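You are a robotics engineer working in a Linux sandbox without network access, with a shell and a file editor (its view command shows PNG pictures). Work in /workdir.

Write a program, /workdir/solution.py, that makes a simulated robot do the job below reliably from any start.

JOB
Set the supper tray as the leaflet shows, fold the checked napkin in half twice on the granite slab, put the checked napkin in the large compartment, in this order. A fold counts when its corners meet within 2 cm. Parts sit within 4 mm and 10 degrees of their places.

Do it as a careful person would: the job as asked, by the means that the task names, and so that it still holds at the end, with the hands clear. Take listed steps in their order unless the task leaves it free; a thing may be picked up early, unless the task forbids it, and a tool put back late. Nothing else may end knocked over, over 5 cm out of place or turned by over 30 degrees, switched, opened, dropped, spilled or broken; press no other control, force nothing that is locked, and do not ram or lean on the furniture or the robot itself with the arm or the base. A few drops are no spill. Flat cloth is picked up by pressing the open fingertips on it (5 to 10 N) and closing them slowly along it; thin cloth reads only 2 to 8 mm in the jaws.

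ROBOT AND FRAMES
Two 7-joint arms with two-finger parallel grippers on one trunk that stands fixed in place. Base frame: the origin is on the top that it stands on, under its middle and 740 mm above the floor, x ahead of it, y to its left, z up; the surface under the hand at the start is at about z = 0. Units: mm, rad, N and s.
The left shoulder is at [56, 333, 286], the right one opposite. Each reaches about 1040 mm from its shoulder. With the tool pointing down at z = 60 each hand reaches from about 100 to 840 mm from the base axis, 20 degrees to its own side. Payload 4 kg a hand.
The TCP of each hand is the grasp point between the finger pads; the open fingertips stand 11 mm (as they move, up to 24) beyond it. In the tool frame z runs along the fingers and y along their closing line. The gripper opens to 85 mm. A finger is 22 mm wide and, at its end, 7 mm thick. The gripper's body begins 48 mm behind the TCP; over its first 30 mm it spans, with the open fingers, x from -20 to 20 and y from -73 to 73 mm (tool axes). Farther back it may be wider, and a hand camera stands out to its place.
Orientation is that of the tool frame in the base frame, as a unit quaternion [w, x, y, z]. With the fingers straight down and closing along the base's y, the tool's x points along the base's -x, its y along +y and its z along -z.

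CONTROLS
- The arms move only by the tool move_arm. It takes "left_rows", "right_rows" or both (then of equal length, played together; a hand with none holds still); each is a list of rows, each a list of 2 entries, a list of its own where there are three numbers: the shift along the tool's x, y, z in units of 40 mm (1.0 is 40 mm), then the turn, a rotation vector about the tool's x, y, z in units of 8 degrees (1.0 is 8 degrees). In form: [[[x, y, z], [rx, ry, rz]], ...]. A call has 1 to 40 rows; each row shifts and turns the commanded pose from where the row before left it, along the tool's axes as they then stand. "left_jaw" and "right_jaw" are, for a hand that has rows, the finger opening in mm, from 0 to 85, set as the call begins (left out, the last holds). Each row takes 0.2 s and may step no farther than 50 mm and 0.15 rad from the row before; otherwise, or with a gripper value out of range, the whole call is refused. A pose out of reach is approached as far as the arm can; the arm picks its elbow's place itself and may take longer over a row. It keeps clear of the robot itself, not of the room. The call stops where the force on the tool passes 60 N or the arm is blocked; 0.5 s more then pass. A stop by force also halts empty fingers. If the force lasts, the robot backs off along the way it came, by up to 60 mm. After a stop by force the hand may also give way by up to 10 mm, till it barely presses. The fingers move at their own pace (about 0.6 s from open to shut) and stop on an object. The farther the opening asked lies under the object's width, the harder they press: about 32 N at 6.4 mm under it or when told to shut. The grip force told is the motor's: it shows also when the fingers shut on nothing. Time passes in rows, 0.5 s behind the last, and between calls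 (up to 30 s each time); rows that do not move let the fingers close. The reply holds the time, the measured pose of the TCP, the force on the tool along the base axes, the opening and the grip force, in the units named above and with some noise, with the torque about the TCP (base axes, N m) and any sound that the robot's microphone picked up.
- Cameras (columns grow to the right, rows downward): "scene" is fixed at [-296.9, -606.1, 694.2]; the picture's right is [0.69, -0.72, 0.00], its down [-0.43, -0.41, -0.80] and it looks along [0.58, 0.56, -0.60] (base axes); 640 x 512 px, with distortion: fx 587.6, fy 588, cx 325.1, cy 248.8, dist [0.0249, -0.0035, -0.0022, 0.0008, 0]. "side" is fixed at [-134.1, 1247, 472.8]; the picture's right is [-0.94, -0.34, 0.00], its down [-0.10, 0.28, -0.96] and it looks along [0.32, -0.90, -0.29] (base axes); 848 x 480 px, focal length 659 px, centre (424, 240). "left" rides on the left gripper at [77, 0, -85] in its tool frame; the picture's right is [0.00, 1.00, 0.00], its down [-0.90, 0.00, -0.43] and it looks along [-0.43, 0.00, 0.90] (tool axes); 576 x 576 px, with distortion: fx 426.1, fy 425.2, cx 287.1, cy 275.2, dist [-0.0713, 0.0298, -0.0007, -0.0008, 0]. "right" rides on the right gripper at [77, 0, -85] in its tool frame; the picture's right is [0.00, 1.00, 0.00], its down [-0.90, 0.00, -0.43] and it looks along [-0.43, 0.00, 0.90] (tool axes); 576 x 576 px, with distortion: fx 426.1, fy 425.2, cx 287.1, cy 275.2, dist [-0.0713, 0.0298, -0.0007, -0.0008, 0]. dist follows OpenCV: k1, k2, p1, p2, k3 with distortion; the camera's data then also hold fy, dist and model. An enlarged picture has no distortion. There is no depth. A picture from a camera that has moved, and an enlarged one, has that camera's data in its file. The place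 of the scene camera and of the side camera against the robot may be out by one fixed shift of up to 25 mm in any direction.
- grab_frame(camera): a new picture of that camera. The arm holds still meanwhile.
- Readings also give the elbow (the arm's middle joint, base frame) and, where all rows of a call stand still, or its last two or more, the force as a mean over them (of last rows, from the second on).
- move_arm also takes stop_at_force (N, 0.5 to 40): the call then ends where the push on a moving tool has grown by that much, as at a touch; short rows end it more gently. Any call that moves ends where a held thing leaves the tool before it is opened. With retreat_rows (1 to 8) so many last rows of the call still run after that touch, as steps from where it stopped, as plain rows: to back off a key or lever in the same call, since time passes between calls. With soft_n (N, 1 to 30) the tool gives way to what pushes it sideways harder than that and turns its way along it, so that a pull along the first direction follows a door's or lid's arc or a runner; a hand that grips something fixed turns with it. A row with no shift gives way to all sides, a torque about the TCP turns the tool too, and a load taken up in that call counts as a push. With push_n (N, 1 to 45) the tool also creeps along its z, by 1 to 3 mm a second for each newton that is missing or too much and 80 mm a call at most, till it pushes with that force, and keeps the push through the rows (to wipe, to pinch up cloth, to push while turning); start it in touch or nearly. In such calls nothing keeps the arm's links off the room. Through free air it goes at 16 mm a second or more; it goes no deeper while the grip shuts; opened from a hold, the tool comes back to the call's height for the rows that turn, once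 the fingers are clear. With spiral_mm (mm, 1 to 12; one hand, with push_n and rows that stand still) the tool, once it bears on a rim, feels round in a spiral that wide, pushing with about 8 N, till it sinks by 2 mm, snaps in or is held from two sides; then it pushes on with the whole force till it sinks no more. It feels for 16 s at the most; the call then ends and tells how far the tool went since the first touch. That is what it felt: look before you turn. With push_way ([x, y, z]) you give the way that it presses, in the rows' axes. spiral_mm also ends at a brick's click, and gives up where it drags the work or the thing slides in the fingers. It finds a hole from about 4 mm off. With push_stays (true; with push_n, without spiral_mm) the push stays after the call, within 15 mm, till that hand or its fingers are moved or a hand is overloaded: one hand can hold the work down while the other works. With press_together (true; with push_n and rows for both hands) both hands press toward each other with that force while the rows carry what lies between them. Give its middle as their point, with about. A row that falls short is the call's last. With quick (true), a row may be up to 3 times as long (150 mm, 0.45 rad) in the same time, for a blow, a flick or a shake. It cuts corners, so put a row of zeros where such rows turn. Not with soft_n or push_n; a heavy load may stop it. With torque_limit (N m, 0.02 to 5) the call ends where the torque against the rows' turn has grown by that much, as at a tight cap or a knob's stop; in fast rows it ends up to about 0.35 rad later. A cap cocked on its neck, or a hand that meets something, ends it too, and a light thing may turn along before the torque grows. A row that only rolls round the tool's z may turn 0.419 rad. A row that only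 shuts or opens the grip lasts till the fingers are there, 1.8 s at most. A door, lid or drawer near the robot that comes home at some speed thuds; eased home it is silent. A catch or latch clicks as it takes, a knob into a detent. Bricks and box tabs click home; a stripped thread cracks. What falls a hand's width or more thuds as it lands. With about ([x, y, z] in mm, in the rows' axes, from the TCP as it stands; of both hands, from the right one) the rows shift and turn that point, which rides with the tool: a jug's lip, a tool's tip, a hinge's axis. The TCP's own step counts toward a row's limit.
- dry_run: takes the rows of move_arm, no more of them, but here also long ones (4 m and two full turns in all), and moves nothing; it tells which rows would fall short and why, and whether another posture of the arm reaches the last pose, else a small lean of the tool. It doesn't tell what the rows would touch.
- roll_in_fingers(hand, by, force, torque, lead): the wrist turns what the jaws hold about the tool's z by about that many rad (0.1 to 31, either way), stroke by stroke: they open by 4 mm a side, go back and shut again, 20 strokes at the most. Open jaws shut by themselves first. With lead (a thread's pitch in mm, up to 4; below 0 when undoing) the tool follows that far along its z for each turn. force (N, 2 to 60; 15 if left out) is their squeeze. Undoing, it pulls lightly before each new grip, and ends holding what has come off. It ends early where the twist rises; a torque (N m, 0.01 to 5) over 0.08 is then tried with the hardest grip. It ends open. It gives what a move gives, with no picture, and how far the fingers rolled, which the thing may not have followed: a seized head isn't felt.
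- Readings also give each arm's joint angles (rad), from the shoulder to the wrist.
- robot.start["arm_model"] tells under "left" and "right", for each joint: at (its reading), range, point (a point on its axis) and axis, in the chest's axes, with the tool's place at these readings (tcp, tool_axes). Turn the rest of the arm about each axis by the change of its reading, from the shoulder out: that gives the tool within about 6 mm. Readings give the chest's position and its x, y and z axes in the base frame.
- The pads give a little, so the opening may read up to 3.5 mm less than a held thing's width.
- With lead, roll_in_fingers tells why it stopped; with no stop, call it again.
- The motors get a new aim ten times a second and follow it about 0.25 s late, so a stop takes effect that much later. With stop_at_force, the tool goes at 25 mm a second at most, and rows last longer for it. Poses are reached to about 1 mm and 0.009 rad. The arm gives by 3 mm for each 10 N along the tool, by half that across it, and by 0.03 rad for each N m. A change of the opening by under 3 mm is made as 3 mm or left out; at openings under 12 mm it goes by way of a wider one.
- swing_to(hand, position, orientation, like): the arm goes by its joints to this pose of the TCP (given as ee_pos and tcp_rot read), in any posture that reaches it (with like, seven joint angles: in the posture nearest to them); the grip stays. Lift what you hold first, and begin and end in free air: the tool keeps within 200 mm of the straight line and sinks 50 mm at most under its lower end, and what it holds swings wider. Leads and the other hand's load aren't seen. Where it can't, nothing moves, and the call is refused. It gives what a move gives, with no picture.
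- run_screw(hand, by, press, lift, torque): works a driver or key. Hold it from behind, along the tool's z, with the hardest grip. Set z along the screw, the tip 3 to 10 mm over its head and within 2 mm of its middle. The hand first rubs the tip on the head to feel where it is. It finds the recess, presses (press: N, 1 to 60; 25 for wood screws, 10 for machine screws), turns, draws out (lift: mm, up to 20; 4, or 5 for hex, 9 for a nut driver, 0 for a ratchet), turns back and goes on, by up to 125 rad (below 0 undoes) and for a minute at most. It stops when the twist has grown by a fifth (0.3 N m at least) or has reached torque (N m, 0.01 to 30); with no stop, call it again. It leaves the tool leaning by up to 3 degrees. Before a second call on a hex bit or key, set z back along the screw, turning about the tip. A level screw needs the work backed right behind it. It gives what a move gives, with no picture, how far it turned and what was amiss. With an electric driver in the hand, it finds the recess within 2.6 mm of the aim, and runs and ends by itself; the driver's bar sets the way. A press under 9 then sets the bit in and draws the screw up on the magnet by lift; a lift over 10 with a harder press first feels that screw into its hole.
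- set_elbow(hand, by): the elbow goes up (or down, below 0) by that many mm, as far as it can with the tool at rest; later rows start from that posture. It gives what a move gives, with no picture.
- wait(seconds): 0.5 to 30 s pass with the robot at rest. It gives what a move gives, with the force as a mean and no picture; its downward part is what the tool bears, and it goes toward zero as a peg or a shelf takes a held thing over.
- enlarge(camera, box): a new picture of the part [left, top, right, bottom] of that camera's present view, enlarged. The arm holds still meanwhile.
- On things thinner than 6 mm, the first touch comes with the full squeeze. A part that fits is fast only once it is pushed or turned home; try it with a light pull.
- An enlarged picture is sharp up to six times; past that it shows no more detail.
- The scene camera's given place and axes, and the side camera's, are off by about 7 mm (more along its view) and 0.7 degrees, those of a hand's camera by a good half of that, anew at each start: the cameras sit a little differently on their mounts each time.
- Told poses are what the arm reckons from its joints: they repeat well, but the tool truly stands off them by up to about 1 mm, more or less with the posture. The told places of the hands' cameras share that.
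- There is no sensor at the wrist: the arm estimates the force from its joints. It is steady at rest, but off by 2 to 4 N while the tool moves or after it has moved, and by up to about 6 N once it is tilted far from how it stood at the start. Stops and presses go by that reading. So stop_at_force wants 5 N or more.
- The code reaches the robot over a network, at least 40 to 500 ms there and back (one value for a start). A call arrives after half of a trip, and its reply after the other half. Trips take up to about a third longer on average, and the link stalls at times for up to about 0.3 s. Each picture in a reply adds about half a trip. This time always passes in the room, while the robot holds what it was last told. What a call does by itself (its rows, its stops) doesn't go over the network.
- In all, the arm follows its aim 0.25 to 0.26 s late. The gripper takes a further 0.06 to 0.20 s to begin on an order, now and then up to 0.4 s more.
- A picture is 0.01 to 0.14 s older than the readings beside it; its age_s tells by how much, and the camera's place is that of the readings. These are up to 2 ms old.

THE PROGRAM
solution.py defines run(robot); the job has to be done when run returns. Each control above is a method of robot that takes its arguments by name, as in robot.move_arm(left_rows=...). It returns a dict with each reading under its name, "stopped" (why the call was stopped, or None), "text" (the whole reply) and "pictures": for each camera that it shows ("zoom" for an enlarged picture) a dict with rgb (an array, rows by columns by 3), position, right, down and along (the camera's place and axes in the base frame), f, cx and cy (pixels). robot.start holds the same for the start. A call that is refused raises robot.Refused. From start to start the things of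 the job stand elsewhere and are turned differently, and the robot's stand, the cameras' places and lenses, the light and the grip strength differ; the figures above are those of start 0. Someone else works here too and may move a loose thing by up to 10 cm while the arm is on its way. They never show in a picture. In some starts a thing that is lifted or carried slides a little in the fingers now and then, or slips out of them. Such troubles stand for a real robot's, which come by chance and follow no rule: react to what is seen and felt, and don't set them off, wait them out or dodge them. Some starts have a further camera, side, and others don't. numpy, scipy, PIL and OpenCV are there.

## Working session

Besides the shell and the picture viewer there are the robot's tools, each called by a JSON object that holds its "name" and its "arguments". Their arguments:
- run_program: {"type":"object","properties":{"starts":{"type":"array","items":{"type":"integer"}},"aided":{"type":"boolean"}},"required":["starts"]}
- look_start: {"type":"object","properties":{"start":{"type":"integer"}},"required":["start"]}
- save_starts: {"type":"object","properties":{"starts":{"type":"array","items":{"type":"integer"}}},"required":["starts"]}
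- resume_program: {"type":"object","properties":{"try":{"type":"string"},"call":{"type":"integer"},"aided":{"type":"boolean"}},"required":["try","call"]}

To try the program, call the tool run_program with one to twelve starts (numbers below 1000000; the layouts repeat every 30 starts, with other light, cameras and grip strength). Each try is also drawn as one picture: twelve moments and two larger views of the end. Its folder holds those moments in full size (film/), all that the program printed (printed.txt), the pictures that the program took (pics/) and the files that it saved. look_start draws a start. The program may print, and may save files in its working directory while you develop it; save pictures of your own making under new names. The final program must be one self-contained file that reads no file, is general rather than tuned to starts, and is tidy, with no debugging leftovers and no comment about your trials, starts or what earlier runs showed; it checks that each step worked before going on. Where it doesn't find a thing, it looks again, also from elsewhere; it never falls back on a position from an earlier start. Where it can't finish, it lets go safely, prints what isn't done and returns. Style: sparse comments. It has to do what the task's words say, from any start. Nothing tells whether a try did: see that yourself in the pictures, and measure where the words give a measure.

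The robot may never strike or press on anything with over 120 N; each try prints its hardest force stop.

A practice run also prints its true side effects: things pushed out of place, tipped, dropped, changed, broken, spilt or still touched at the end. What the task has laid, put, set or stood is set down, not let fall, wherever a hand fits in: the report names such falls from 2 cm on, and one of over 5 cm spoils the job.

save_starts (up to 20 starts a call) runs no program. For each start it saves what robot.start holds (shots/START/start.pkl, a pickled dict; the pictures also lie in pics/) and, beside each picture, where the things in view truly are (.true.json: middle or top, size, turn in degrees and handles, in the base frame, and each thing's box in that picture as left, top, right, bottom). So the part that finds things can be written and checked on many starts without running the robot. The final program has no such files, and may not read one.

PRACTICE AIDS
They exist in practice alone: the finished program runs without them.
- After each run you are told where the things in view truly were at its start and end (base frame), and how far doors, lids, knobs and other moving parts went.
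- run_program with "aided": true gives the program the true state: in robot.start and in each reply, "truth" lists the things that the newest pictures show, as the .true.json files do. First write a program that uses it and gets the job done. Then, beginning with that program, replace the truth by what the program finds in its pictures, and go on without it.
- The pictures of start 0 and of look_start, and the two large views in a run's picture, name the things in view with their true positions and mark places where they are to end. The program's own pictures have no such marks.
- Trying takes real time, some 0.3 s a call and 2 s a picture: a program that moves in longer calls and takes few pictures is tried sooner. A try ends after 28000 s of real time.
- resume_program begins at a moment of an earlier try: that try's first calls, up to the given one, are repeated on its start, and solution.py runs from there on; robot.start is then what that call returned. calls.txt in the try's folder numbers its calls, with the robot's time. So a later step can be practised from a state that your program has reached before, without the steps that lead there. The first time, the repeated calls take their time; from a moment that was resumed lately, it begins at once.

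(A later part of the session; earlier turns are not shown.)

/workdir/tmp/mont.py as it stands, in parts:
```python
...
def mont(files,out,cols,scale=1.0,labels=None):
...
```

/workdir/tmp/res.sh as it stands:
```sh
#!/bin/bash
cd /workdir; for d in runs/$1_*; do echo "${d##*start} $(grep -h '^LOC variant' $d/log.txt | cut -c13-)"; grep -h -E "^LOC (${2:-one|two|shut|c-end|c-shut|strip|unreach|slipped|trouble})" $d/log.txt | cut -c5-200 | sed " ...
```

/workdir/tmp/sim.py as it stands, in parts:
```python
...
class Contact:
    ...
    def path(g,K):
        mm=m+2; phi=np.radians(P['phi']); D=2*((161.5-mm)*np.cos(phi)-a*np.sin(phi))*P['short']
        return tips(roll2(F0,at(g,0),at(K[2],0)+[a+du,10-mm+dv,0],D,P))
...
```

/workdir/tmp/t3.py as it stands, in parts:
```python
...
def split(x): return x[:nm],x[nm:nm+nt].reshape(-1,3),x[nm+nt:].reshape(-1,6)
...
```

{"name": "run_program", "arguments": {"starts": [6843,6873,6903,6933,6963,6993,7022,7052,7082,7112,7142,7172], "aided": true}}

```text
start 6843: the program ran to its end; ended at 86 s after 37 calls; force stops 0; side effects: none; picture: runs/033_start6843/film.png
truly, at the start (base frame, mm): soup cup middle [98.0, -72.0, 34.0], turned -141.0 degrees; soup cup cover middle [260.0, -11.0, 17.0], turned -125.0 degrees; salt pot middle [429.0, 120.0, 27.0], turned 133.0 degrees; pepper pot middle [475.0, 150.0, 27.0], turned -144.0 degrees; relish dish middle [401.0, -43.0, 16.0], turned -117.0 degrees; beech soup spoon middle [228.0, 78.0, 7.0], turned -80.0 degrees; checked napkin middle [371.0, -594.0, 8.0], its own corners [[209.0, -422.0, 9.0], [202.0, -746.0, 9.0], [525.0, -759.0, 9.0], [532.0, -436.0, 9.0]], 100% lying open; granite slab top [371.0, -593.0, 8.0], turned -91.0 degrees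; large compartment top [301.0, -192.0, 6.0], turned -91.0 degrees; supper tray middle [357.0, -223.0, 9.0], turned -91.0 degrees; leaflet middle [646.0, -178.0, 133.0], turned -91.0 degrees; empanada middle [422.0, 271.0, 23.0], turned -88.0 degrees; empanada middle [340.0, 272.0, 23.0], turned -97.0 degrees; walnut board middle [340.0, 272.0, 6.0], turned -91.0 degrees; empanada middle [258.0, 273.0, 23.0], turned -86.0 degrees
truly, at the end (base frame, mm): soup cup middle [98.0, -72.0, 34.0], turned -141.0 degrees; soup cup cover middle [260.0, -11.0, 17.0], turned -125.0 degrees; salt pot middle [429.0, 120.0, 27.0], turned 133.0 degrees; pepper pot middle [475.0, 150.0, 27.0], turned -144.0 degrees; relish dish middle [401.0, -43.0, 16.0], turned -117.0 degrees; beech soup spoon middle [228.0, 78.0, 7.0], turned -80.0 degrees; checked napkin middle [307.0, -665.0, 17.0], its own corners [[370.0, -749.0, 9.0], [397.0, -710.0, 9.0], [381.0, -748.0, 10.0], [387.0, -729.0, 15.0]], 26% lying open; granite slab top [371.0, -593.0, 8.0], turned -91.0 degrees; large compartment top [301.0, -192.0, 6.0], turned -91.0 degrees
truly, parts that move: white pizza box left back ear turns from 90 (shut) to 0 (open) degrees: 0 at the start, 0 to 0 on the way, 0 at the end

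start 6873: the program ran to its end; ended at 87 s after 37 calls; force stops 0; side effects: none; picture: runs/033_start6873/film.png
truly, at the start (base frame, mm): soup cup middle [98.0, -72.0, 34.0], turned -141.0 degrees; soup cup cover middle [260.0, -11.0, 17.0], turned -125.0 degrees; salt pot middle [429.0, 120.0, 27.0], turned 133.0 degrees; pepper pot middle [475.0, 150.0, 27.0], turned -144.0 degrees; relish dish middle [401.0, -43.0, 16.0], turned -117.0 degrees; beech soup spoon middle [228.0, 78.0, 7.0], turned -80.0 degrees; checked napkin middle [371.0, -594.0, 8.0], its own corners [[209.0, -422.0, 9.0], [202.0, -746.0, 9.0], [525.0, -759.0, 9.0], [532.0, -436.0, 9.0]], 100% lying open; granite slab top [371.0, -593.0, 8.0], turned -91.0 degrees; large compartment top [301.0, -192.0, 6.0], turned -91.0 degrees; leaflet middle [646.0, -178.0, 133.0], turned -91.0 degrees; supper tray middle [357.0, -223.0, 9.0], turned -91.0 degrees
truly, at the end (base frame, mm): soup cup middle [98.0, -72.0, 34.0], turned -141.0 degrees; soup cup cover middle [260.0, -11.0, 17.0], turned -125.0 degrees; salt pot middle [429.0, 120.0, 27.0], turned 133.0 degrees; pepper pot middle [475.0, 150.0, 27.0], turned -144.0 degrees; relish dish middle [401.0, -43.0, 16.0], turned -117.0 degrees; beech soup spoon middle [228.0, 78.0, 7.0], turned -80.0 degrees; checked napkin middle [302.0, -667.0, 17.0], its own corners [[349.0, -774.0, 9.0], [384.0, -745.0, 9.0], [392.0, -728.0, 10.0], [385.0, -696.0, 11.0]], 29% lying open; granite slab top [371.0, -593.0, 8.0], turned -91.0 degrees; large compartment top [301.0, -192.0, 6.0], turned -91.0 degrees
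truly, parts that move: white pizza box back wall turns from 90 (shut) to 0 (open) degrees: -0 at the start, -0 to -0 on the way, -0 at the end; white pizza box lid turns from 90 (shut) to 0 (open) degrees: 0 at the start, 0 to 0 on the way, 0 at the end; white pizza box left lid wing turns from 90 (shut) to 0 (open) degrees: 0 at the start, 0 to 0 on the way, 0 at the end; white pizza box left side turns from 90 (shut) to 0 (open) degrees: 0 at the start, 0 to 0 on the way, 0 at the end; white pizza box right back ear turns from 90 (shut) to 0 (open) degrees: 0 at the start, 0 to 0 on the way, 0 at the end; white pizza box lid flap turns from 90 (shut) to 0 (open) degrees: 0 at the start, 0 to 0 on the way, 0 at the end

start 6903: the program ran to its end; ended at 79 s after 35 calls; force stops 0; side effects: none; picture: runs/033_start6903/film.png
truly, at the start (base frame, mm): soup cup middle [98.0, -72.0, 34.0], turned -141.0 degrees; soup cup cover middle [260.0, -11.0, 17.0], turned -125.0 degrees; salt pot middle [429.0, 120.0, 27.0], turned 133.0 degrees; pepper pot middle [475.0, 150.0, 27.0], turned -144.0 degrees; relish dish middle [401.0, -43.0, 16.0], turned -117.0 degrees; beech soup spoon middle [228.0, 78.0, 7.0], turned -80.0 degrees; checked napkin middle [371.0, -594.0, 8.0], its own corners [[209.0, -422.0, 9.0], [202.0, -746.0, 9.0], [525.0, -759.0, 9.0], [532.0, -436.0, 9.0]], 100% lying open; granite slab top [371.0, -593.0, 8.0], turned -91.0 degrees; large compartment top [301.0, -192.0, 6.0], turned -91.0 degrees; supper tray middle [357.0, -223.0, 9.0], turned -91.0 degrees; leaflet middle [646.0, -178.0, 133.0], turned -91.0 degrees; empanada middle [422.0, 271.0, 23.0], turned -88.0 degrees; empanada middle [340.0, 272.0,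 23.0], turned -97.0 degrees; walnut board middle [340.0, 272.0, 6.0], turned -91.0 degrees; empanada middle [258.0, 273.0, 23.0], turned -86.0 degrees
truly, at the end (base frame, mm): soup cup middle [98.0, -72.0, 34.0], turned -141.0 degrees; soup cup cover middle [260.0, -11.0, 17.0], turned -125.0 degrees; salt pot middle [429.0, 120.0, 27.0], turned 133.0 degrees; pepper pot middle [475.0, 150.0, 27.0], turned -144.0 degrees; relish dish middle [401.0, -43.0, 16.0], turned -117.0 degrees; beech soup spoon middle [228.0, 78.0, 7.0], turned -80.0 degrees; checked napkin middle [297.0, -666.0, 14.0], its own corners [[340.0, -774.0, 9.0], [381.0, -735.0, 9.0], [384.0, -733.0, 9.0], [375.0, -723.0, 14.0]], 28% lying open; granite slab top [371.0, -593.0, 8.0], turned -91.0 degrees; large compartment top [301.0, -192.0, 6.0], turned -91.0 degrees
truly, parts that move: white pizza box back wall turns from 90 (shut) to 0 (open) degrees: -0 at the start, -0 to -0 on the way, -0 at the end; white pizza box left side turns from 90 (shut) to 0 (open) degrees: 0 at the start, 0 to 0 on the way, 0 at the end; white pizza box lid turns from 90 (shut) to 0 (open) degrees: 0 at the start, 0 to 0 on the way, 0 at the end; white pizza box left front ear turns from 90 (shut) to 0 (open) degrees: -0 at the start, -0 to -0 on the way, -0 at the end; white pizza box right lid wing turns from 90 (shut) to 0 (open) degrees: 0 at the start, 0 to 0 on the way, 0 at the end

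start 6933: the program ran to its end; ended at 81 s after 33 calls; force stops 0; side effects: none; picture: runs/033_start6933/film.png
truly, at the start (base frame, mm): soup cup middle [98.0, -72.0, 34.0], turned -141.0 degrees; soup cup cover middle [260.0, -11.0, 17.0], turned -125.0 degrees; salt pot middle [429.0, 120.0, 27.0], turned 133.0 degrees; pepper pot middle [475.0, 150.0, 27.0], turned -144.0 degrees; relish dish middle [401.0, -43.0, 16.0], turned -117.0 degrees; beech soup spoon middle [228.0, 78.0, 7.0], turned -80.0 degrees; checked napkin middle [371.0, -594.0, 8.0], its own corners [[209.0, -422.0, 9.0], [202.0, -746.0, 9.0], [525.0, -759.0, 9.0], [532.0, -436.0, 9.0]], 100% lying open; granite slab top [371.0, -593.0, 8.0], turned -91.0 degrees; large compartment top [301.0, -192.0, 6.0], turned -91.0 degrees; leaflet middle [646.0, -178.0, 133.0], turned -91.0 degrees; supper tray middle [357.0, -223.0, 9.0], turned -91.0 degrees; empanada middle [422.0, 271.0, 23.0], turned -88.0 degrees; empanada middle [340.0, 272.0, 23.0], turned -97.0 degrees
truly, at the end (base frame, mm): soup cup middle [98.0, -72.0, 34.0], turned -141.0 degrees; soup cup cover middle [260.0, -11.0, 17.0], turned -125.0 degrees; salt pot middle [429.0, 120.0, 27.0], turned 133.0 degrees; pepper pot middle [475.0, 150.0, 27.0], turned -144.0 degrees; relish dish middle [401.0, -43.0, 16.0], turned -117.0 degrees; beech soup spoon middle [228.0, 78.0, 7.0], turned -80.0 degrees; checked napkin middle [330.0, -659.0, 20.0], its own corners [[372.0, -760.0, 9.0], [451.0, -675.0, 14.0], [453.0, -669.0, 16.0], [391.0, -712.0, 12.0]], 31% lying open; granite slab top [371.0, -593.0, 8.0], turned -91.0 degrees; large compartment top [301.0, -192.0, 6.0], turned -91.0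 degrees

start 6963: the program ran to its end; ended at 84 s after 35 calls; force stops 0; side effects: none; picture: runs/033_start6963/film.png
truly, at the start (base frame, mm): soup cup middle [98.0, -72.0, 34.0], turned -141.0 degrees; soup cup cover middle [260.0, -11.0, 17.0], turned -125.0 degrees; salt pot middle [429.0, 120.0, 27.0], turned 133.0 degrees; pepper pot middle [475.0, 150.0, 27.0], turned -144.0 degrees; relish dish middle [401.0, -43.0, 16.0], turned -117.0 degrees; beech soup spoon middle [228.0, 78.0, 7.0], turned -80.0 degrees; checked napkin middle [371.0, -594.0, 8.0], its own corners [[209.0, -422.0, 9.0], [202.0, -746.0, 9.0], [525.0, -759.0, 9.0], [532.0, -436.0, 9.0]], 100% lying open; granite slab top [371.0, -593.0, 8.0], turned -91.0 degrees; large compartment top [301.0, -192.0, 6.0], turned -91.0 degrees; leaflet middle [646.0, -178.0, 133.0], turned -91.0 degrees; empanada middle [422.0, 271.0, 23.0], turned -88.0 degrees; supper tray middle [357.0, -223.0, 9.0], turned -91.0 degrees; empanada middle [340.0, 272.0, 23.0], turned -97.0 degrees; walnut board middle [340.0, 272.0, 6.0], turned -91.0 degrees
truly, at the end (base frame, mm): soup cup middle [98.0, -72.0, 34.0], turned -141.0 degrees; soup cup cover middle [260.0, -11.0, 17.0], turned -125.0 degrees; salt pot middle [429.0, 120.0, 27.0], turned 133.0 degrees; pepper pot middle [475.0, 150.0, 27.0], turned -144.0 degrees; relish dish middle [401.0, -43.0, 16.0], turned -117.0 degrees; beech soup spoon middle [228.0, 78.0, 7.0], turned -80.0 degrees; checked napkin middle [303.0, -677.0, 13.0], its own corners [[295.0, -802.0, 9.0], [382.0, -754.0, 9.0], [382.0, -764.0, 10.0], [387.0, -730.0, 11.0]], 32% lying open; granite slab top [371.0, -593.0, 8.0], turned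 -91.0 degrees; large compartment top [301.0, -192.0, 6.0], turned -91.0 degrees; white pizza box left back ear middle [241.0, 707.0, 2.0], turned to 0.0 degrees (shut 90.0, open 0.0)
truly, parts that move: white pizza box left back ear turns from 90 (shut) to 0 (open) degrees: 0 at the start, 0 to 0 on the way, 0 at the end; white pizza box left lid wing turns from 90 (shut) to 0 (open) degrees: 0 at the start, 0 to 0 on the way, 0 at the end; white pizza box back wall turns from 90 (shut) to 0 (open) degrees: -0 at the start, -0 to -0 on the way, -0 at the end; white pizza box lid turns from 90 (shut) to 0 (open) degrees: 0 at the start, 0 to 0 on the way, 0 at the end; white pizza box left side turns from 90 (shut) to 0 (open) degrees: 0 at the start, 0 to 0 on the way, 0 at the end; white pizza box lid flap turns from 90 (shut) to 0 (open) degrees: 0 at the start, 0 to 0 on the way, 0 at the end

start 6993: the program ran to its end; ended at 74 s after 31 calls; force stops 0; side effects: none; picture: runs/033_start6993/film.png
truly, at the start (base frame, mm): soup cup middle [98.0, -72.0, 34.0], turned -141.0 degrees; soup cup cover middle [260.0, -11.0, 17.0], turned -125.0 degrees; salt pot middle [429.0, 120.0, 27.0], turned 133.0 degrees; pepper pot middle [475.0, 150.0, 27.0], turned -144.0 degrees; relish dish middle [401.0, -43.0, 16.0], turned -117.0 degrees; beech soup spoon middle [228.0, 78.0, 7.0], turned -80.0 degrees; checked napkin middle [371.0, -594.0, 8.0], its own corners [[209.0, -422.0, 9.0], [202.0, -746.0, 9.0], [525.0, -759.0, 9.0], [532.0, -436.0, 9.0]], 100% lying open; granite slab top [371.0, -593.0, 8.0], turned -91.0 degrees; large compartment top [301.0, -192.0, 6.0], turned -91.0 degrees; supper tray middle [357.0, -223.0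, 9.0], turned -91.0 degrees; leaflet middle [646.0, -178.0, 133.0], turned -91.0 degrees; empanada middle [422.0, 271.0, 23.0], turned -88.0 degrees; empanada middle [340.0, 272.0, 23.0], turned -97.0 degrees; walnut board middle [340.0, 272.0, 6.0], turned -91.0 degrees; empanada middle [258.0, 273.0, 23.0], turned -86.0 degrees
truly, at the end (base frame, mm): soup cup middle [98.0, -72.0, 34.0], turned -141.0 degrees; soup cup cover middle [260.0, -11.0, 17.0], turned -125.0 degrees; salt pot middle [429.0, 120.0, 27.0], turned 133.0 degrees; pepper pot middle [475.0, 150.0, 27.0], turned -144.0 degrees; relish dish middle [401.0, -43.0, 16.0], turned -117.0 degrees; beech soup spoon middle [228.0, 78.0, 7.0], turned -80.0 degrees; checked napkin middle [381.0, -662.0, 11.0], its own corners [[244.0, -769.0, 9.0], [215.0, -736.0, 9.0], [535.0, -736.0, 9.0], [535.0, -722.0, 17.0]], 53% lying open; granite slab top [371.0, -593.0, 8.0], turned -91.0 degrees; large compartment top [301.0, -192.0, 6.0], turned -91.0 degrees; supper tray middle [357.0, -223.0, 9.0], turned -91.0 degrees

start 7022: the program ran to its end; ended at 77 s after 34 calls; force stops 0; side effects: none; picture: runs/033_start7022/film.png
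truly, at the start (base frame, mm): soup cup middle [270.0, 428.0, 34.0], turned -118.0 degrees; soup cup cover middle [388.0, 401.0, 17.0], turned -88.0 degrees; salt pot middle [488.0, 572.0, 27.0], turned 119.0 degrees; pepper pot middle [584.0, 579.0, 27.0], turned -162.0 degrees; relish dish middle [500.0, 486.0, 16.0], turned -52.0 degrees; beech soup spoon middle [170.0, 454.0, 7.0], turned -52.0 degrees; checked napkin middle [371.0, -170.0, 8.0], its own corners [[209.0, 2.0, 9.0], [202.0, -322.0, 9.0], [525.0, -335.0, 9.0], [532.0, -12.0, 9.0]], 100% lying open; granite slab top [371.0, -169.0, 8.0], turned -91.0 degrees; large compartment top [301.0, 232.0, 6.0], turned -91.0 degrees; supper tray middle [357.0, 201.0, 9.0], turned -91.0 degrees; empanada middle [422.0, 695.0, 23.0], turned -88.0 degrees; leaflet middle [646.0, 247.0, 133.0], turned -91.0 degrees; empanada middle [340.0, 696.0, 23.0], turned -97.0 degrees; walnut board middle [340.0, 696.0, 6.0], turned -91.0 degrees; empanada middle [258.0, 698.0, 23.0], turned -86.0 degrees
truly, at the end (base frame, mm): soup cup middle [270.0, 428.0, 34.0], turned -118.0 degrees; soup cup cover middle [388.0, 401.0, 17.0], turned -88.0 degrees; salt pot middle [488.0, 572.0, 27.0], turned 119.0 degrees; pepper pot middle [584.0, 579.0, 27.0], turned -162.0 degrees; relish dish middle [500.0, 486.0, 16.0], turned -52.0 degrees; beech soup spoon middle [170.0, 454.0, 7.0], turned -52.0 degrees; checked napkin middle [331.0, -110.0, 17.0], its own corners [[321.0, -85.0, 9.0], [376.0, -3.0, 9.0], [357.0, -26.0, 10.0], [454.0, -181.0, 9.0]], 35% lying open; granite slab top [371.0, -169.0, 8.0], turned -91.0 degrees; large compartment top [301.0, 232.0, 6.0], turned -91.0 degrees; supper tray middle [357.0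, 201.0, 9.0], turned -91.0 degrees

start 7052: the program ran to its end; ended at 77 s after 34 calls; force stops 0; side effects: none; picture: runs/033_start7052/film.png
truly, at the start (base frame, mm): soup cup middle [270.0, 428.0, 34.0], turned -118.0 degrees; soup cup cover middle [388.0, 401.0, 17.0], turned -88.0 degrees; salt pot middle [488.0, 572.0, 27.0], turned 119.0 degrees; pepper pot middle [584.0, 579.0, 27.0], turned -162.0 degrees; relish dish middle [500.0, 486.0, 16.0], turned -52.0 degrees; beech soup spoon middle [170.0, 454.0, 7.0], turned -52.0 degrees; checked napkin middle [371.0, -170.0, 8.0], its own corners [[209.0, 2.0, 9.0], [202.0, -322.0, 9.0], [525.0, -335.0, 9.0], [532.0, -12.0, 9.0]], 100% lying open; granite slab top [371.0, -169.0, 8.0], turned -91.0 degrees; large compartment top [301.0, 232.0, 6.0], turned -91.0 degrees; supper tray middle [357.0, 201.0, 9.0], turned -91.0 degrees; empanada middle [422.0, 695.0, 23.0], turned -88.0 degrees; empanada middle [340.0, 696.0, 23.0], turned -97.0 degrees; walnut board middle [340.0, 696.0, 6.0], turned -91.0 degrees; empanada middle [258.0, 698.0, 23.0], turned -86.0 degrees; leaflet middle [646.0, 247.0, 133.0], turned -91.0 degrees; white pizza box inner wall middle [352.0, 834.0, 2.0], turned to 0.0 degrees (shut 90.0, open 0.0)
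truly, at the end (base frame, mm): soup cup middle [270.0, 428.0, 34.0], turned -118.0 degrees; soup cup cover middle [388.0, 401.0, 17.0], turned -88.0 degrees; salt pot middle [488.0, 572.0, 27.0], turned 119.0 degrees; pepper pot middle [584.0, 579.0, 27.0], turned -162.0 degrees; relish dish middle [500.0, 486.0, 16.0], turned -52.0 degrees; beech soup spoon middle [170.0, 454.0, 7.0], turned -52.0 degrees; checked napkin middle [291.0, -104.0, 14.0], its own corners [[377.0, -16.0, 9.0], [343.0, -45.0, 9.0], [338.0, -26.0, 14.0], [373.0, -41.0, 10.0]], 27% lying open; granite slab top [371.0, -169.0, 8.0], turned -91.0 degrees; large compartment top [301.0, 232.0, 6.0], turned -91.0 degrees; supper tray middle [357.0, 201.0, 9.0], turned -91.0 degrees
truly, parts that move: white pizza box inner wall turns from 90 (shut) to 0 (open) degrees: 0 at the start, 0 to 0 on the way, 0 at the end

start 7082: the program ran to its end; ended at 90 s after 38 calls; force stops 0; side effects: none; picture: runs/033_start7082/film.png
truly, at the start (base frame, mm): soup cup middle [270.0, 428.0, 34.0], turned -118.0 degrees; soup cup cover middle [388.0, 401.0, 17.0], turned -88.0 degrees; salt pot middle [488.0, 572.0, 27.0], turned 119.0 degrees; pepper pot middle [584.0, 579.0, 27.0], turned -162.0 degrees; relish dish middle [500.0, 486.0, 16.0], turned -52.0 degrees; beech soup spoon middle [170.0, 454.0, 7.0], turned -52.0 degrees; checked napkin middle [371.0, -170.0, 8.0], its own corners [[209.0, 2.0, 9.0], [202.0, -322.0, 9.0], [525.0, -335.0, 9.0], [532.0, -12.0, 9.0]], 100% lying open; granite slab top [371.0, -169.0, 8.0], turned -91.0 degrees; large compartment top [301.0, 232.0, 6.0], turned -91.0 degrees; empanada middle [422.0, 695.0, 23.0], turned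 -88.0 degrees; empanada middle [340.0, 696.0, 23.0], turned -97.0 degrees; walnut board middle [340.0, 696.0, 6.0], turned -91.0 degrees; empanada middle [258.0, 698.0, 23.0], turned -86.0 degrees; supper tray middle [357.0, 201.0, 9.0], turned -91.0 degrees; leaflet middle [646.0, 247.0, 133.0], turned -91.0 degrees; white pizza box inner wall middle [352.0, 834.0, 2.0], turned to 0.0 degrees (shut 90.0, open 0.0)
truly, at the end (base frame, mm): soup cup middle [270.0, 428.0, 34.0], turned -118.0 degrees; soup cup cover middle [388.0, 401.0, 17.0], turned -88.0 degrees; salt pot middle [488.0, 572.0, 27.0], turned 119.0 degrees; pepper pot middle [584.0, 579.0, 27.0], turned -162.0 degrees; relish dish middle [500.0, 486.0, 16.0], turned -52.0 degrees; beech soup spoon middle [170.0, 454.0, 7.0], turned -52.0 degrees; checked napkin middle [280.0, -95.0, 14.0], its own corners [[351.0, -3.0, 10.0], [343.0, -11.0, 9.0], [322.0, -7.0, 10.0], [347.0, -22.0, 11.0]], 26% lying open; granite slab top [371.0, -169.0, 8.0], turned -91.0 degrees; large compartment top [301.0, 232.0, 6.0], turned -91.0 degrees; supper tray middle [357.0, 201.0, 9.0], turned -91.0 degrees
truly, parts that move: white pizza box inner wall turns from 90 (shut) to 0 (open) degrees: 0 at the start, 0 to 0 on the way, 0 at the end

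start 7112: the program ran to its end; ended at 82 s after 34 calls; force stops 0; side effects: none; picture: runs/033_start7112/film.png
truly, at the start (base frame, mm): soup cup middle [270.0, 428.0, 34.0], turned -118.0 degrees; soup cup cover middle [388.0, 401.0, 17.0], turned -88.0 degrees; salt pot middle [488.0, 572.0, 27.0], turned 119.0 degrees; pepper pot middle [584.0, 579.0, 27.0], turned -162.0 degrees; relish dish middle [500.0, 486.0, 16.0], turned -52.0 degrees; beech soup spoon middle [170.0, 454.0, 7.0], turned -52.0 degrees; checked napkin middle [371.0, -170.0, 8.0], its own corners [[209.0, 2.0, 9.0], [202.0, -322.0, 9.0], [525.0, -335.0, 9.0], [532.0, -12.0, 9.0]], 100% lying open; granite slab top [371.0, -169.0, 8.0], turned -91.0 degrees; large compartment top [301.0, 232.0, 6.0], turned -91.0 degrees; supper tray middle [357.0, 201.0, 9.0], turned -91.0 degrees; empanada middle [422.0, 695.0, 23.0], turned -88.0 degrees; leaflet middle [646.0, 247.0, 133.0], turned -91.0 degrees; empanada middle [340.0, 696.0, 23.0], turned -97.0 degrees; walnut board middle [340.0, 696.0, 6.0], turned -91.0 degrees; empanada middle [258.0, 698.0, 23.0], turned -86.0 degrees
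truly, at the end (base frame, mm): soup cup middle [270.0, 428.0, 34.0], turned -118.0 degrees; soup cup cover middle [388.0, 401.0, 17.0], turned -88.0 degrees; salt pot middle [488.0, 572.0, 27.0], turned 119.0 degrees; pepper pot middle [584.0, 579.0, 27.0], turned -162.0 degrees; relish dish middle [500.0, 486.0, 16.0], turned -52.0 degrees; beech soup spoon middle [170.0, 454.0, 7.0], turned -52.0 degrees; checked napkin middle [291.0, -122.0, 16.0], its own corners [[381.0, -26.0, 9.0], [358.0, -55.0, 9.0], [351.0, -156.0, 11.0], [402.0, -111.0, 9.0]], 27% lying open; granite slab top [371.0, -169.0, 8.0], turned -91.0 degrees; large compartment top [301.0, 232.0, 6.0], turned -91.0 degrees; supper tray middle [357.0, 201.0, 9.0], turned -91.0 degrees

start 7142: the program ran to its end; ended at 85 s after 36 calls; force stops 0; side effects: none; picture: runs/033_start7142/film.png
truly, at the start (base frame, mm): soup cup middle [270.0, 428.0, 34.0], turned -118.0 degrees; soup cup cover middle [388.0, 401.0, 17.0], turned -88.0 degrees; salt pot middle [488.0, 572.0, 27.0], turned 119.0 degrees; pepper pot middle [584.0, 579.0, 27.0], turned -162.0 degrees; relish dish middle [500.0, 486.0, 16.0], turned -52.0 degrees; beech soup spoon middle [170.0, 454.0, 7.0], turned -52.0 degrees; checked napkin middle [371.0, -170.0, 8.0], its own corners [[209.0, 2.0, 9.0], [202.0, -322.0, 9.0], [525.0, -335.0, 9.0], [532.0, -12.0, 9.0]], 100% lying open; granite slab top [371.0, -169.0, 8.0], turned -91.0 degrees; large compartment top [301.0, 232.0, 6.0], turned -91.0 degrees; empanada middle [422.0, 695.0, 23.0], turned -88.0 degrees; empanada middle [340.0, 696.0, 23.0], turned -97.0 degrees; walnut board middle [340.0, 696.0, 6.0], turned -91.0 degrees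; supper tray middle [357.0, 201.0, 9.0], turned -91.0 degrees; empanada middle [258.0, 698.0, 23.0], turned -86.0 degrees; white pizza box inner wall middle [352.0, 834.0, 2.0], turned to 0.0 degrees (shut 90.0, open 0.0); leaflet middle [646.0, 247.0, 133.0], turned -91.0 degrees
truly, at the end (base frame, mm): soup cup middle [270.0, 428.0, 34.0], turned -118.0 degrees; soup cup cover middle [388.0, 401.0, 17.0], turned -88.0 degrees; salt pot middle [488.0, 572.0, 27.0], turned 119.0 degrees; pepper pot middle [584.0, 579.0, 27.0], turned -162.0 degrees; relish dish middle [500.0, 486.0, 16.0], turned -52.0 degrees; beech soup spoon middle [170.0, 454.0, 7.0], turned -52.0 degrees; checked napkin middle [318.0, -114.0, 21.0], its own corners [[327.0, -98.0, 9.0], [375.0, -34.0, 9.0], [351.0, -111.0, 20.0], [445.0, -123.0, 9.0]], 27% lying open; granite slab top [371.0, -169.0, 8.0], turned -91.0 degrees; large compartment top [301.0, 232.0, 6.0], turned -91.0 degrees; supper tray middle [357.0, 201.0, 9.0], turned -91.0 degrees
truly, parts that move: white pizza box inner wall turns from 90 (shut) to 0 (open) degrees: 0 at the start, 0 to 0 on the way, 0 at the end; white pizza box wall top turns from 90 (shut) to 0 (open) degrees: -0 at the start, -0 to -0 on the way, -0 at the end; white pizza box right front ear turns from 90 (shut) to 0 (open) degrees: -0 at the start, -0 to -0 on the way, -0 at the end

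start 7172: the program ran to its end; ended at 82 s after 36 calls; force stops 0; side effects: none; picture: runs/033_start7172/film.png
truly, at the start (base frame, mm): soup cup middle [270.0, 428.0, 34.0], turned -118.0 degrees; soup cup cover middle [388.0, 401.0, 17.0], turned -88.0 degrees; salt pot middle [488.0, 572.0, 27.0], turned 119.0 degrees; pepper pot middle [584.0, 579.0, 27.0], turned -162.0 degrees; relish dish middle [500.0, 486.0, 16.0], turned -52.0 degrees; beech soup spoon middle [170.0, 454.0, 7.0], turned -52.0 degrees; checked napkin middle [371.0, -170.0, 8.0], its own corners [[209.0, 2.0, 9.0], [202.0, -322.0, 9.0], [525.0, -335.0, 9.0], [532.0, -12.0, 9.0]], 100% lying open; granite slab top [371.0, -169.0, 8.0], turned -91.0 degrees; large compartment top [301.0, 232.0, 6.0], turned -91.0 degrees; empanada middle [422.0, 695.0, 23.0], turned -88.0 degrees; empanada middle [340.0, 696.0, 23.0], turned -97.0 degrees; walnut board middle [340.0, 696.0, 6.0], turned -91.0 degrees; supper tray middle [357.0, 201.0, 9.0], turned -91.0 degrees; empanada middle [258.0, 698.0, 23.0], turned -86.0 degrees; white pizza box inner wall middle [352.0, 834.0, 2.0], turned to 0.0 degrees (shut 90.0, open 0.0); leaflet middle [646.0, 247.0, 133.0], turned -91.0 degrees
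truly, at the end (base frame, mm): soup cup middle [270.0, 428.0, 34.0], turned -118.0 degrees; soup cup cover middle [388.0, 401.0, 17.0], turned -88.0 degrees; salt pot middle [488.0, 572.0, 27.0], turned 119.0 degrees; pepper pot middle [584.0, 579.0, 27.0], turned -162.0 degrees; relish dish middle [500.0, 486.0, 16.0], turned -52.0 degrees; beech soup spoon middle [170.0, 454.0, 7.0], turned -52.0 degrees; checked napkin middle [329.0, -120.0, 19.0], its own corners [[314.0, -132.0, 9.0], [379.0, -70.0, 9.0], [358.0, -43.0, 9.0], [455.0, -182.0, 9.0]], 31% lying open; granite slab top [371.0, -169.0, 8.0], turned -91.0 degrees; large compartment top [301.0, 232.0, 6.0], turned -91.0 degrees; supper tray middle [357.0, 201.0, 9.0], turned -91.0 degrees
truly, parts that move: white pizza box inner wall turns from 90 (shut) to 0 (open) degrees: 0 at the start, 0 to 0 on the way, 0 at the end; white pizza box right front ear turns from 90 (shut) to 0 (open) degrees: -0 at the start, -0 to -0 on the way, -0 at the end
```

```bash
cd /workdir; bash tmp/res.sh 033 'one|two|unreach|slipped|hang|strip' | sed -E 's/\[\[.*\]\] //'; cat > tmp/tagm.py <<'EOF'
import sys,glob,pickle,cv2,numpy as np; sys.path.insert(0,'/workdir/tmp'); from mont import mont
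run,cols,size=sys.argv[1],int(sys.argv[2]),int(sys.argv[3]); tags=sys.argv[4].split(','); only=sys.argv[5:]; ims=[];lb=[]
for d in sorted(glob.glob('/workdir/runs/%s_*'%run),key=lambda d:int(d.split('start')[1])):
    if only and not any(d.endswith(o) for o in only): continue
    V=[]
    with open(d+'/views.pkl','rb') as f:
        while True:
            try: V.append(pickle.load(f))
            except EOFError: break
    P=[p for p in sorted(glob.glob(d+'/pics/*.png'),key=lambda p:int(p.split('/')[-1].split('_')[0])) if '/000_' not in p]; Hd=[p for p in P if p.endswith(('left.png','right.png'))]; Z=[p for p in P if p.endswith('zoom.png')]
    for t in tags:
        fs=[Z[int(t[1:])]] if t[0]=='#' and int(t[1:])<len(Z) else Z if t=='zoom' else [p for p,v in zip(Hd,V) if v['tag']==t]
        for p in fs:
            im=cv2.imread(p); h,w=im.shape[:2]; im=im[:,(w-h)//2:(w+h)//2] if w>h else im[:440,68:508] if t not in('shut','held','lift','c-shut') else im
            ims.append(cv2.resize(im,(size,size),interpolation=cv2.INTER_AREA)); lb.append(d.split('start')[1]+' '+t)
mont(ims,'/workdir/tmp/m1.png',cols,1,lb)
EOF
python tmp/tagm.py 033 8 250 'one,#0,#1,two'
```

```text
6843 (44, 73) [3, 0, 2, 1]
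   one top 26 [2,-16] [-12,11] sp 323 
   strip top 26 [1,-16] [-12,11] sp 323 {s: 1,t: 45,w: 165}
   hang top 183 [-31,-23] [16,28] sp 45 {z: [30.0,29.0,31.0,10.0],gap: 2.7}
   two top 45 [-6,-19] [28,38] sp 47 
6873 (60, 73) [3, 0, 2, 1]
   one top 26 [3,-15] [-12,12] sp 323 
   strip top 26 [2,-15] [-11,12] sp 323 {s: 1,t: 45,w: 165}
   hang top 182 [-15,-45] [7,22] sp 92 {z: [23.0,50.0,11.0,19.0],gap: 2.7}
   two top 44 [7,-32] [35,28] sp 85 
6903 (76, 73) [3, 0, 2, 1]
   one top 26 [-1,-14] [-16,18] sp 325 
   strip top 26 [-1,-14] [-14,20] sp 325 {s: 1,t: 45,w: 162}
   hang top 185 [-27,-17] [54,14] sp 95 {z: [23.0,51.0,10.0,15.0],gap: 3.1}
   two top 47 [9,-10] [42,38] sp 61 
6933 (52, 88) [3, 0, 2, 1]
   one top 27 [3,-13] [-13,14] sp 323 
   strip top 27 [2,-13] [-12,15] sp 323 {s: 1,t: 45,w: 163}
   hang top 181 [-79,-8] [-15,21] sp 79 {z: [26.0,22.0,9.0,9.0],gap: 7.9}
   two top 43 [63,42] [80,84] sp 121 
6963 (52, 60) [3, 0, 2, 1]
   one top 27 [85,-128] [-29,17] sp 323 
   strip top 27 [73,-135] [-27,19] sp 323 {s: 1,t: 45,w: 172}
   hang top 184 [-11,-37] [17,30] sp 68 {z: [13.0,88.0,17.0,17.0],gap: 2.4}
   two top 37 [-6,-34] [89,44] sp 116 
6993 (36, 80) [3, 0, 2, 1]
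   one top 26 [-2,-13] [-18,22] sp 325 
   strip top 26 [-3,-13] [-16,24] sp 325 {s: 1,t: 45,w: 161}
7022 (44, 73) [1, 2, 0, 3]
   one top 30 [-2,-12] [-12,-61] sp 326 
   strip top 30 [18,-60] [3,-12] sp 326 {s: -1,t: 45,w: 149}
   hang top 177 [23,80] [-136,73] sp 203 {z: [29.0,12.0,9.0,9.0],gap: 2.1}
   two top 41 [85,162] [-61,78] sp 194 
7052 (60, 73) [1, 2, 0, 3]
   one top 31 [4,-13] [-13,-90] sp 323 
   strip top 31 [21,-88] [-2,-13] sp 323 {s: -1,t: 35,w: 151}
   hang top 178 [-24,8] [14,-32] sp 64 {z: [41.0,16.0,9.0,9.0],gap: 2.8}
   two top 42 [34,17] [35,-27] sp 44 
7082 (76, 73) [1, 2, 0, 3]
   one top 25 [5,-8] [-4,4] sp 323 
   strip top 25 [4,4] [-5,-8] sp 323 {s: -1,t: 25,w: 164}
   hang top 178 [-30,-35] [21,-4] sp 64 {z: [30.0,25.0,26.0,18.0],gap: 2.8}
   two top 47 [25,16] [8,-8] sp 29 
7112 (52, 88) [1, 2, 0, 3]
   one top 37 [4,-12] [-8,-81] sp 323 
   strip top 37 [19,-80] [-2,-12] sp 323 {s: -1,t: 45,w: 148}
   hang top 180 [-65,-43] [-1,3] sp 132 {z: [38.0,27.0,9.0,9.0],gap: 2.9}
   two top 48 [55,-41] [25,-27] sp 133 
7142 (52, 60) [1, 2, 0, 3]
   one top 36 [3,-14] [-10,-82] sp 323 
   strip top 36 [21,-80] [-1,-14] sp 323 {s: -1,t: 45,w: 147}
   hang top 186 [-22,-19] [-67,55] sp 140 {z: [46.0,18.0,9.0,10.0],gap: 2.1}
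   two top 56 [92,21] [-54,59] sp 120 
7172 (36, 80) [1, 2, 0, 3]
   one top 31 [5,-8] [-8,-75] sp 324 
   strip top 31 [15,-74] [-5,-8] sp 324 {s: -1,t: 45,w: 151}
   hang top 180 [28,76] [-84,72] sp 185 {z: [34.0,13.0,9.0,9.0],gap: 1.6}
   two top 45 [89,145] [-69,58] sp 169 
```

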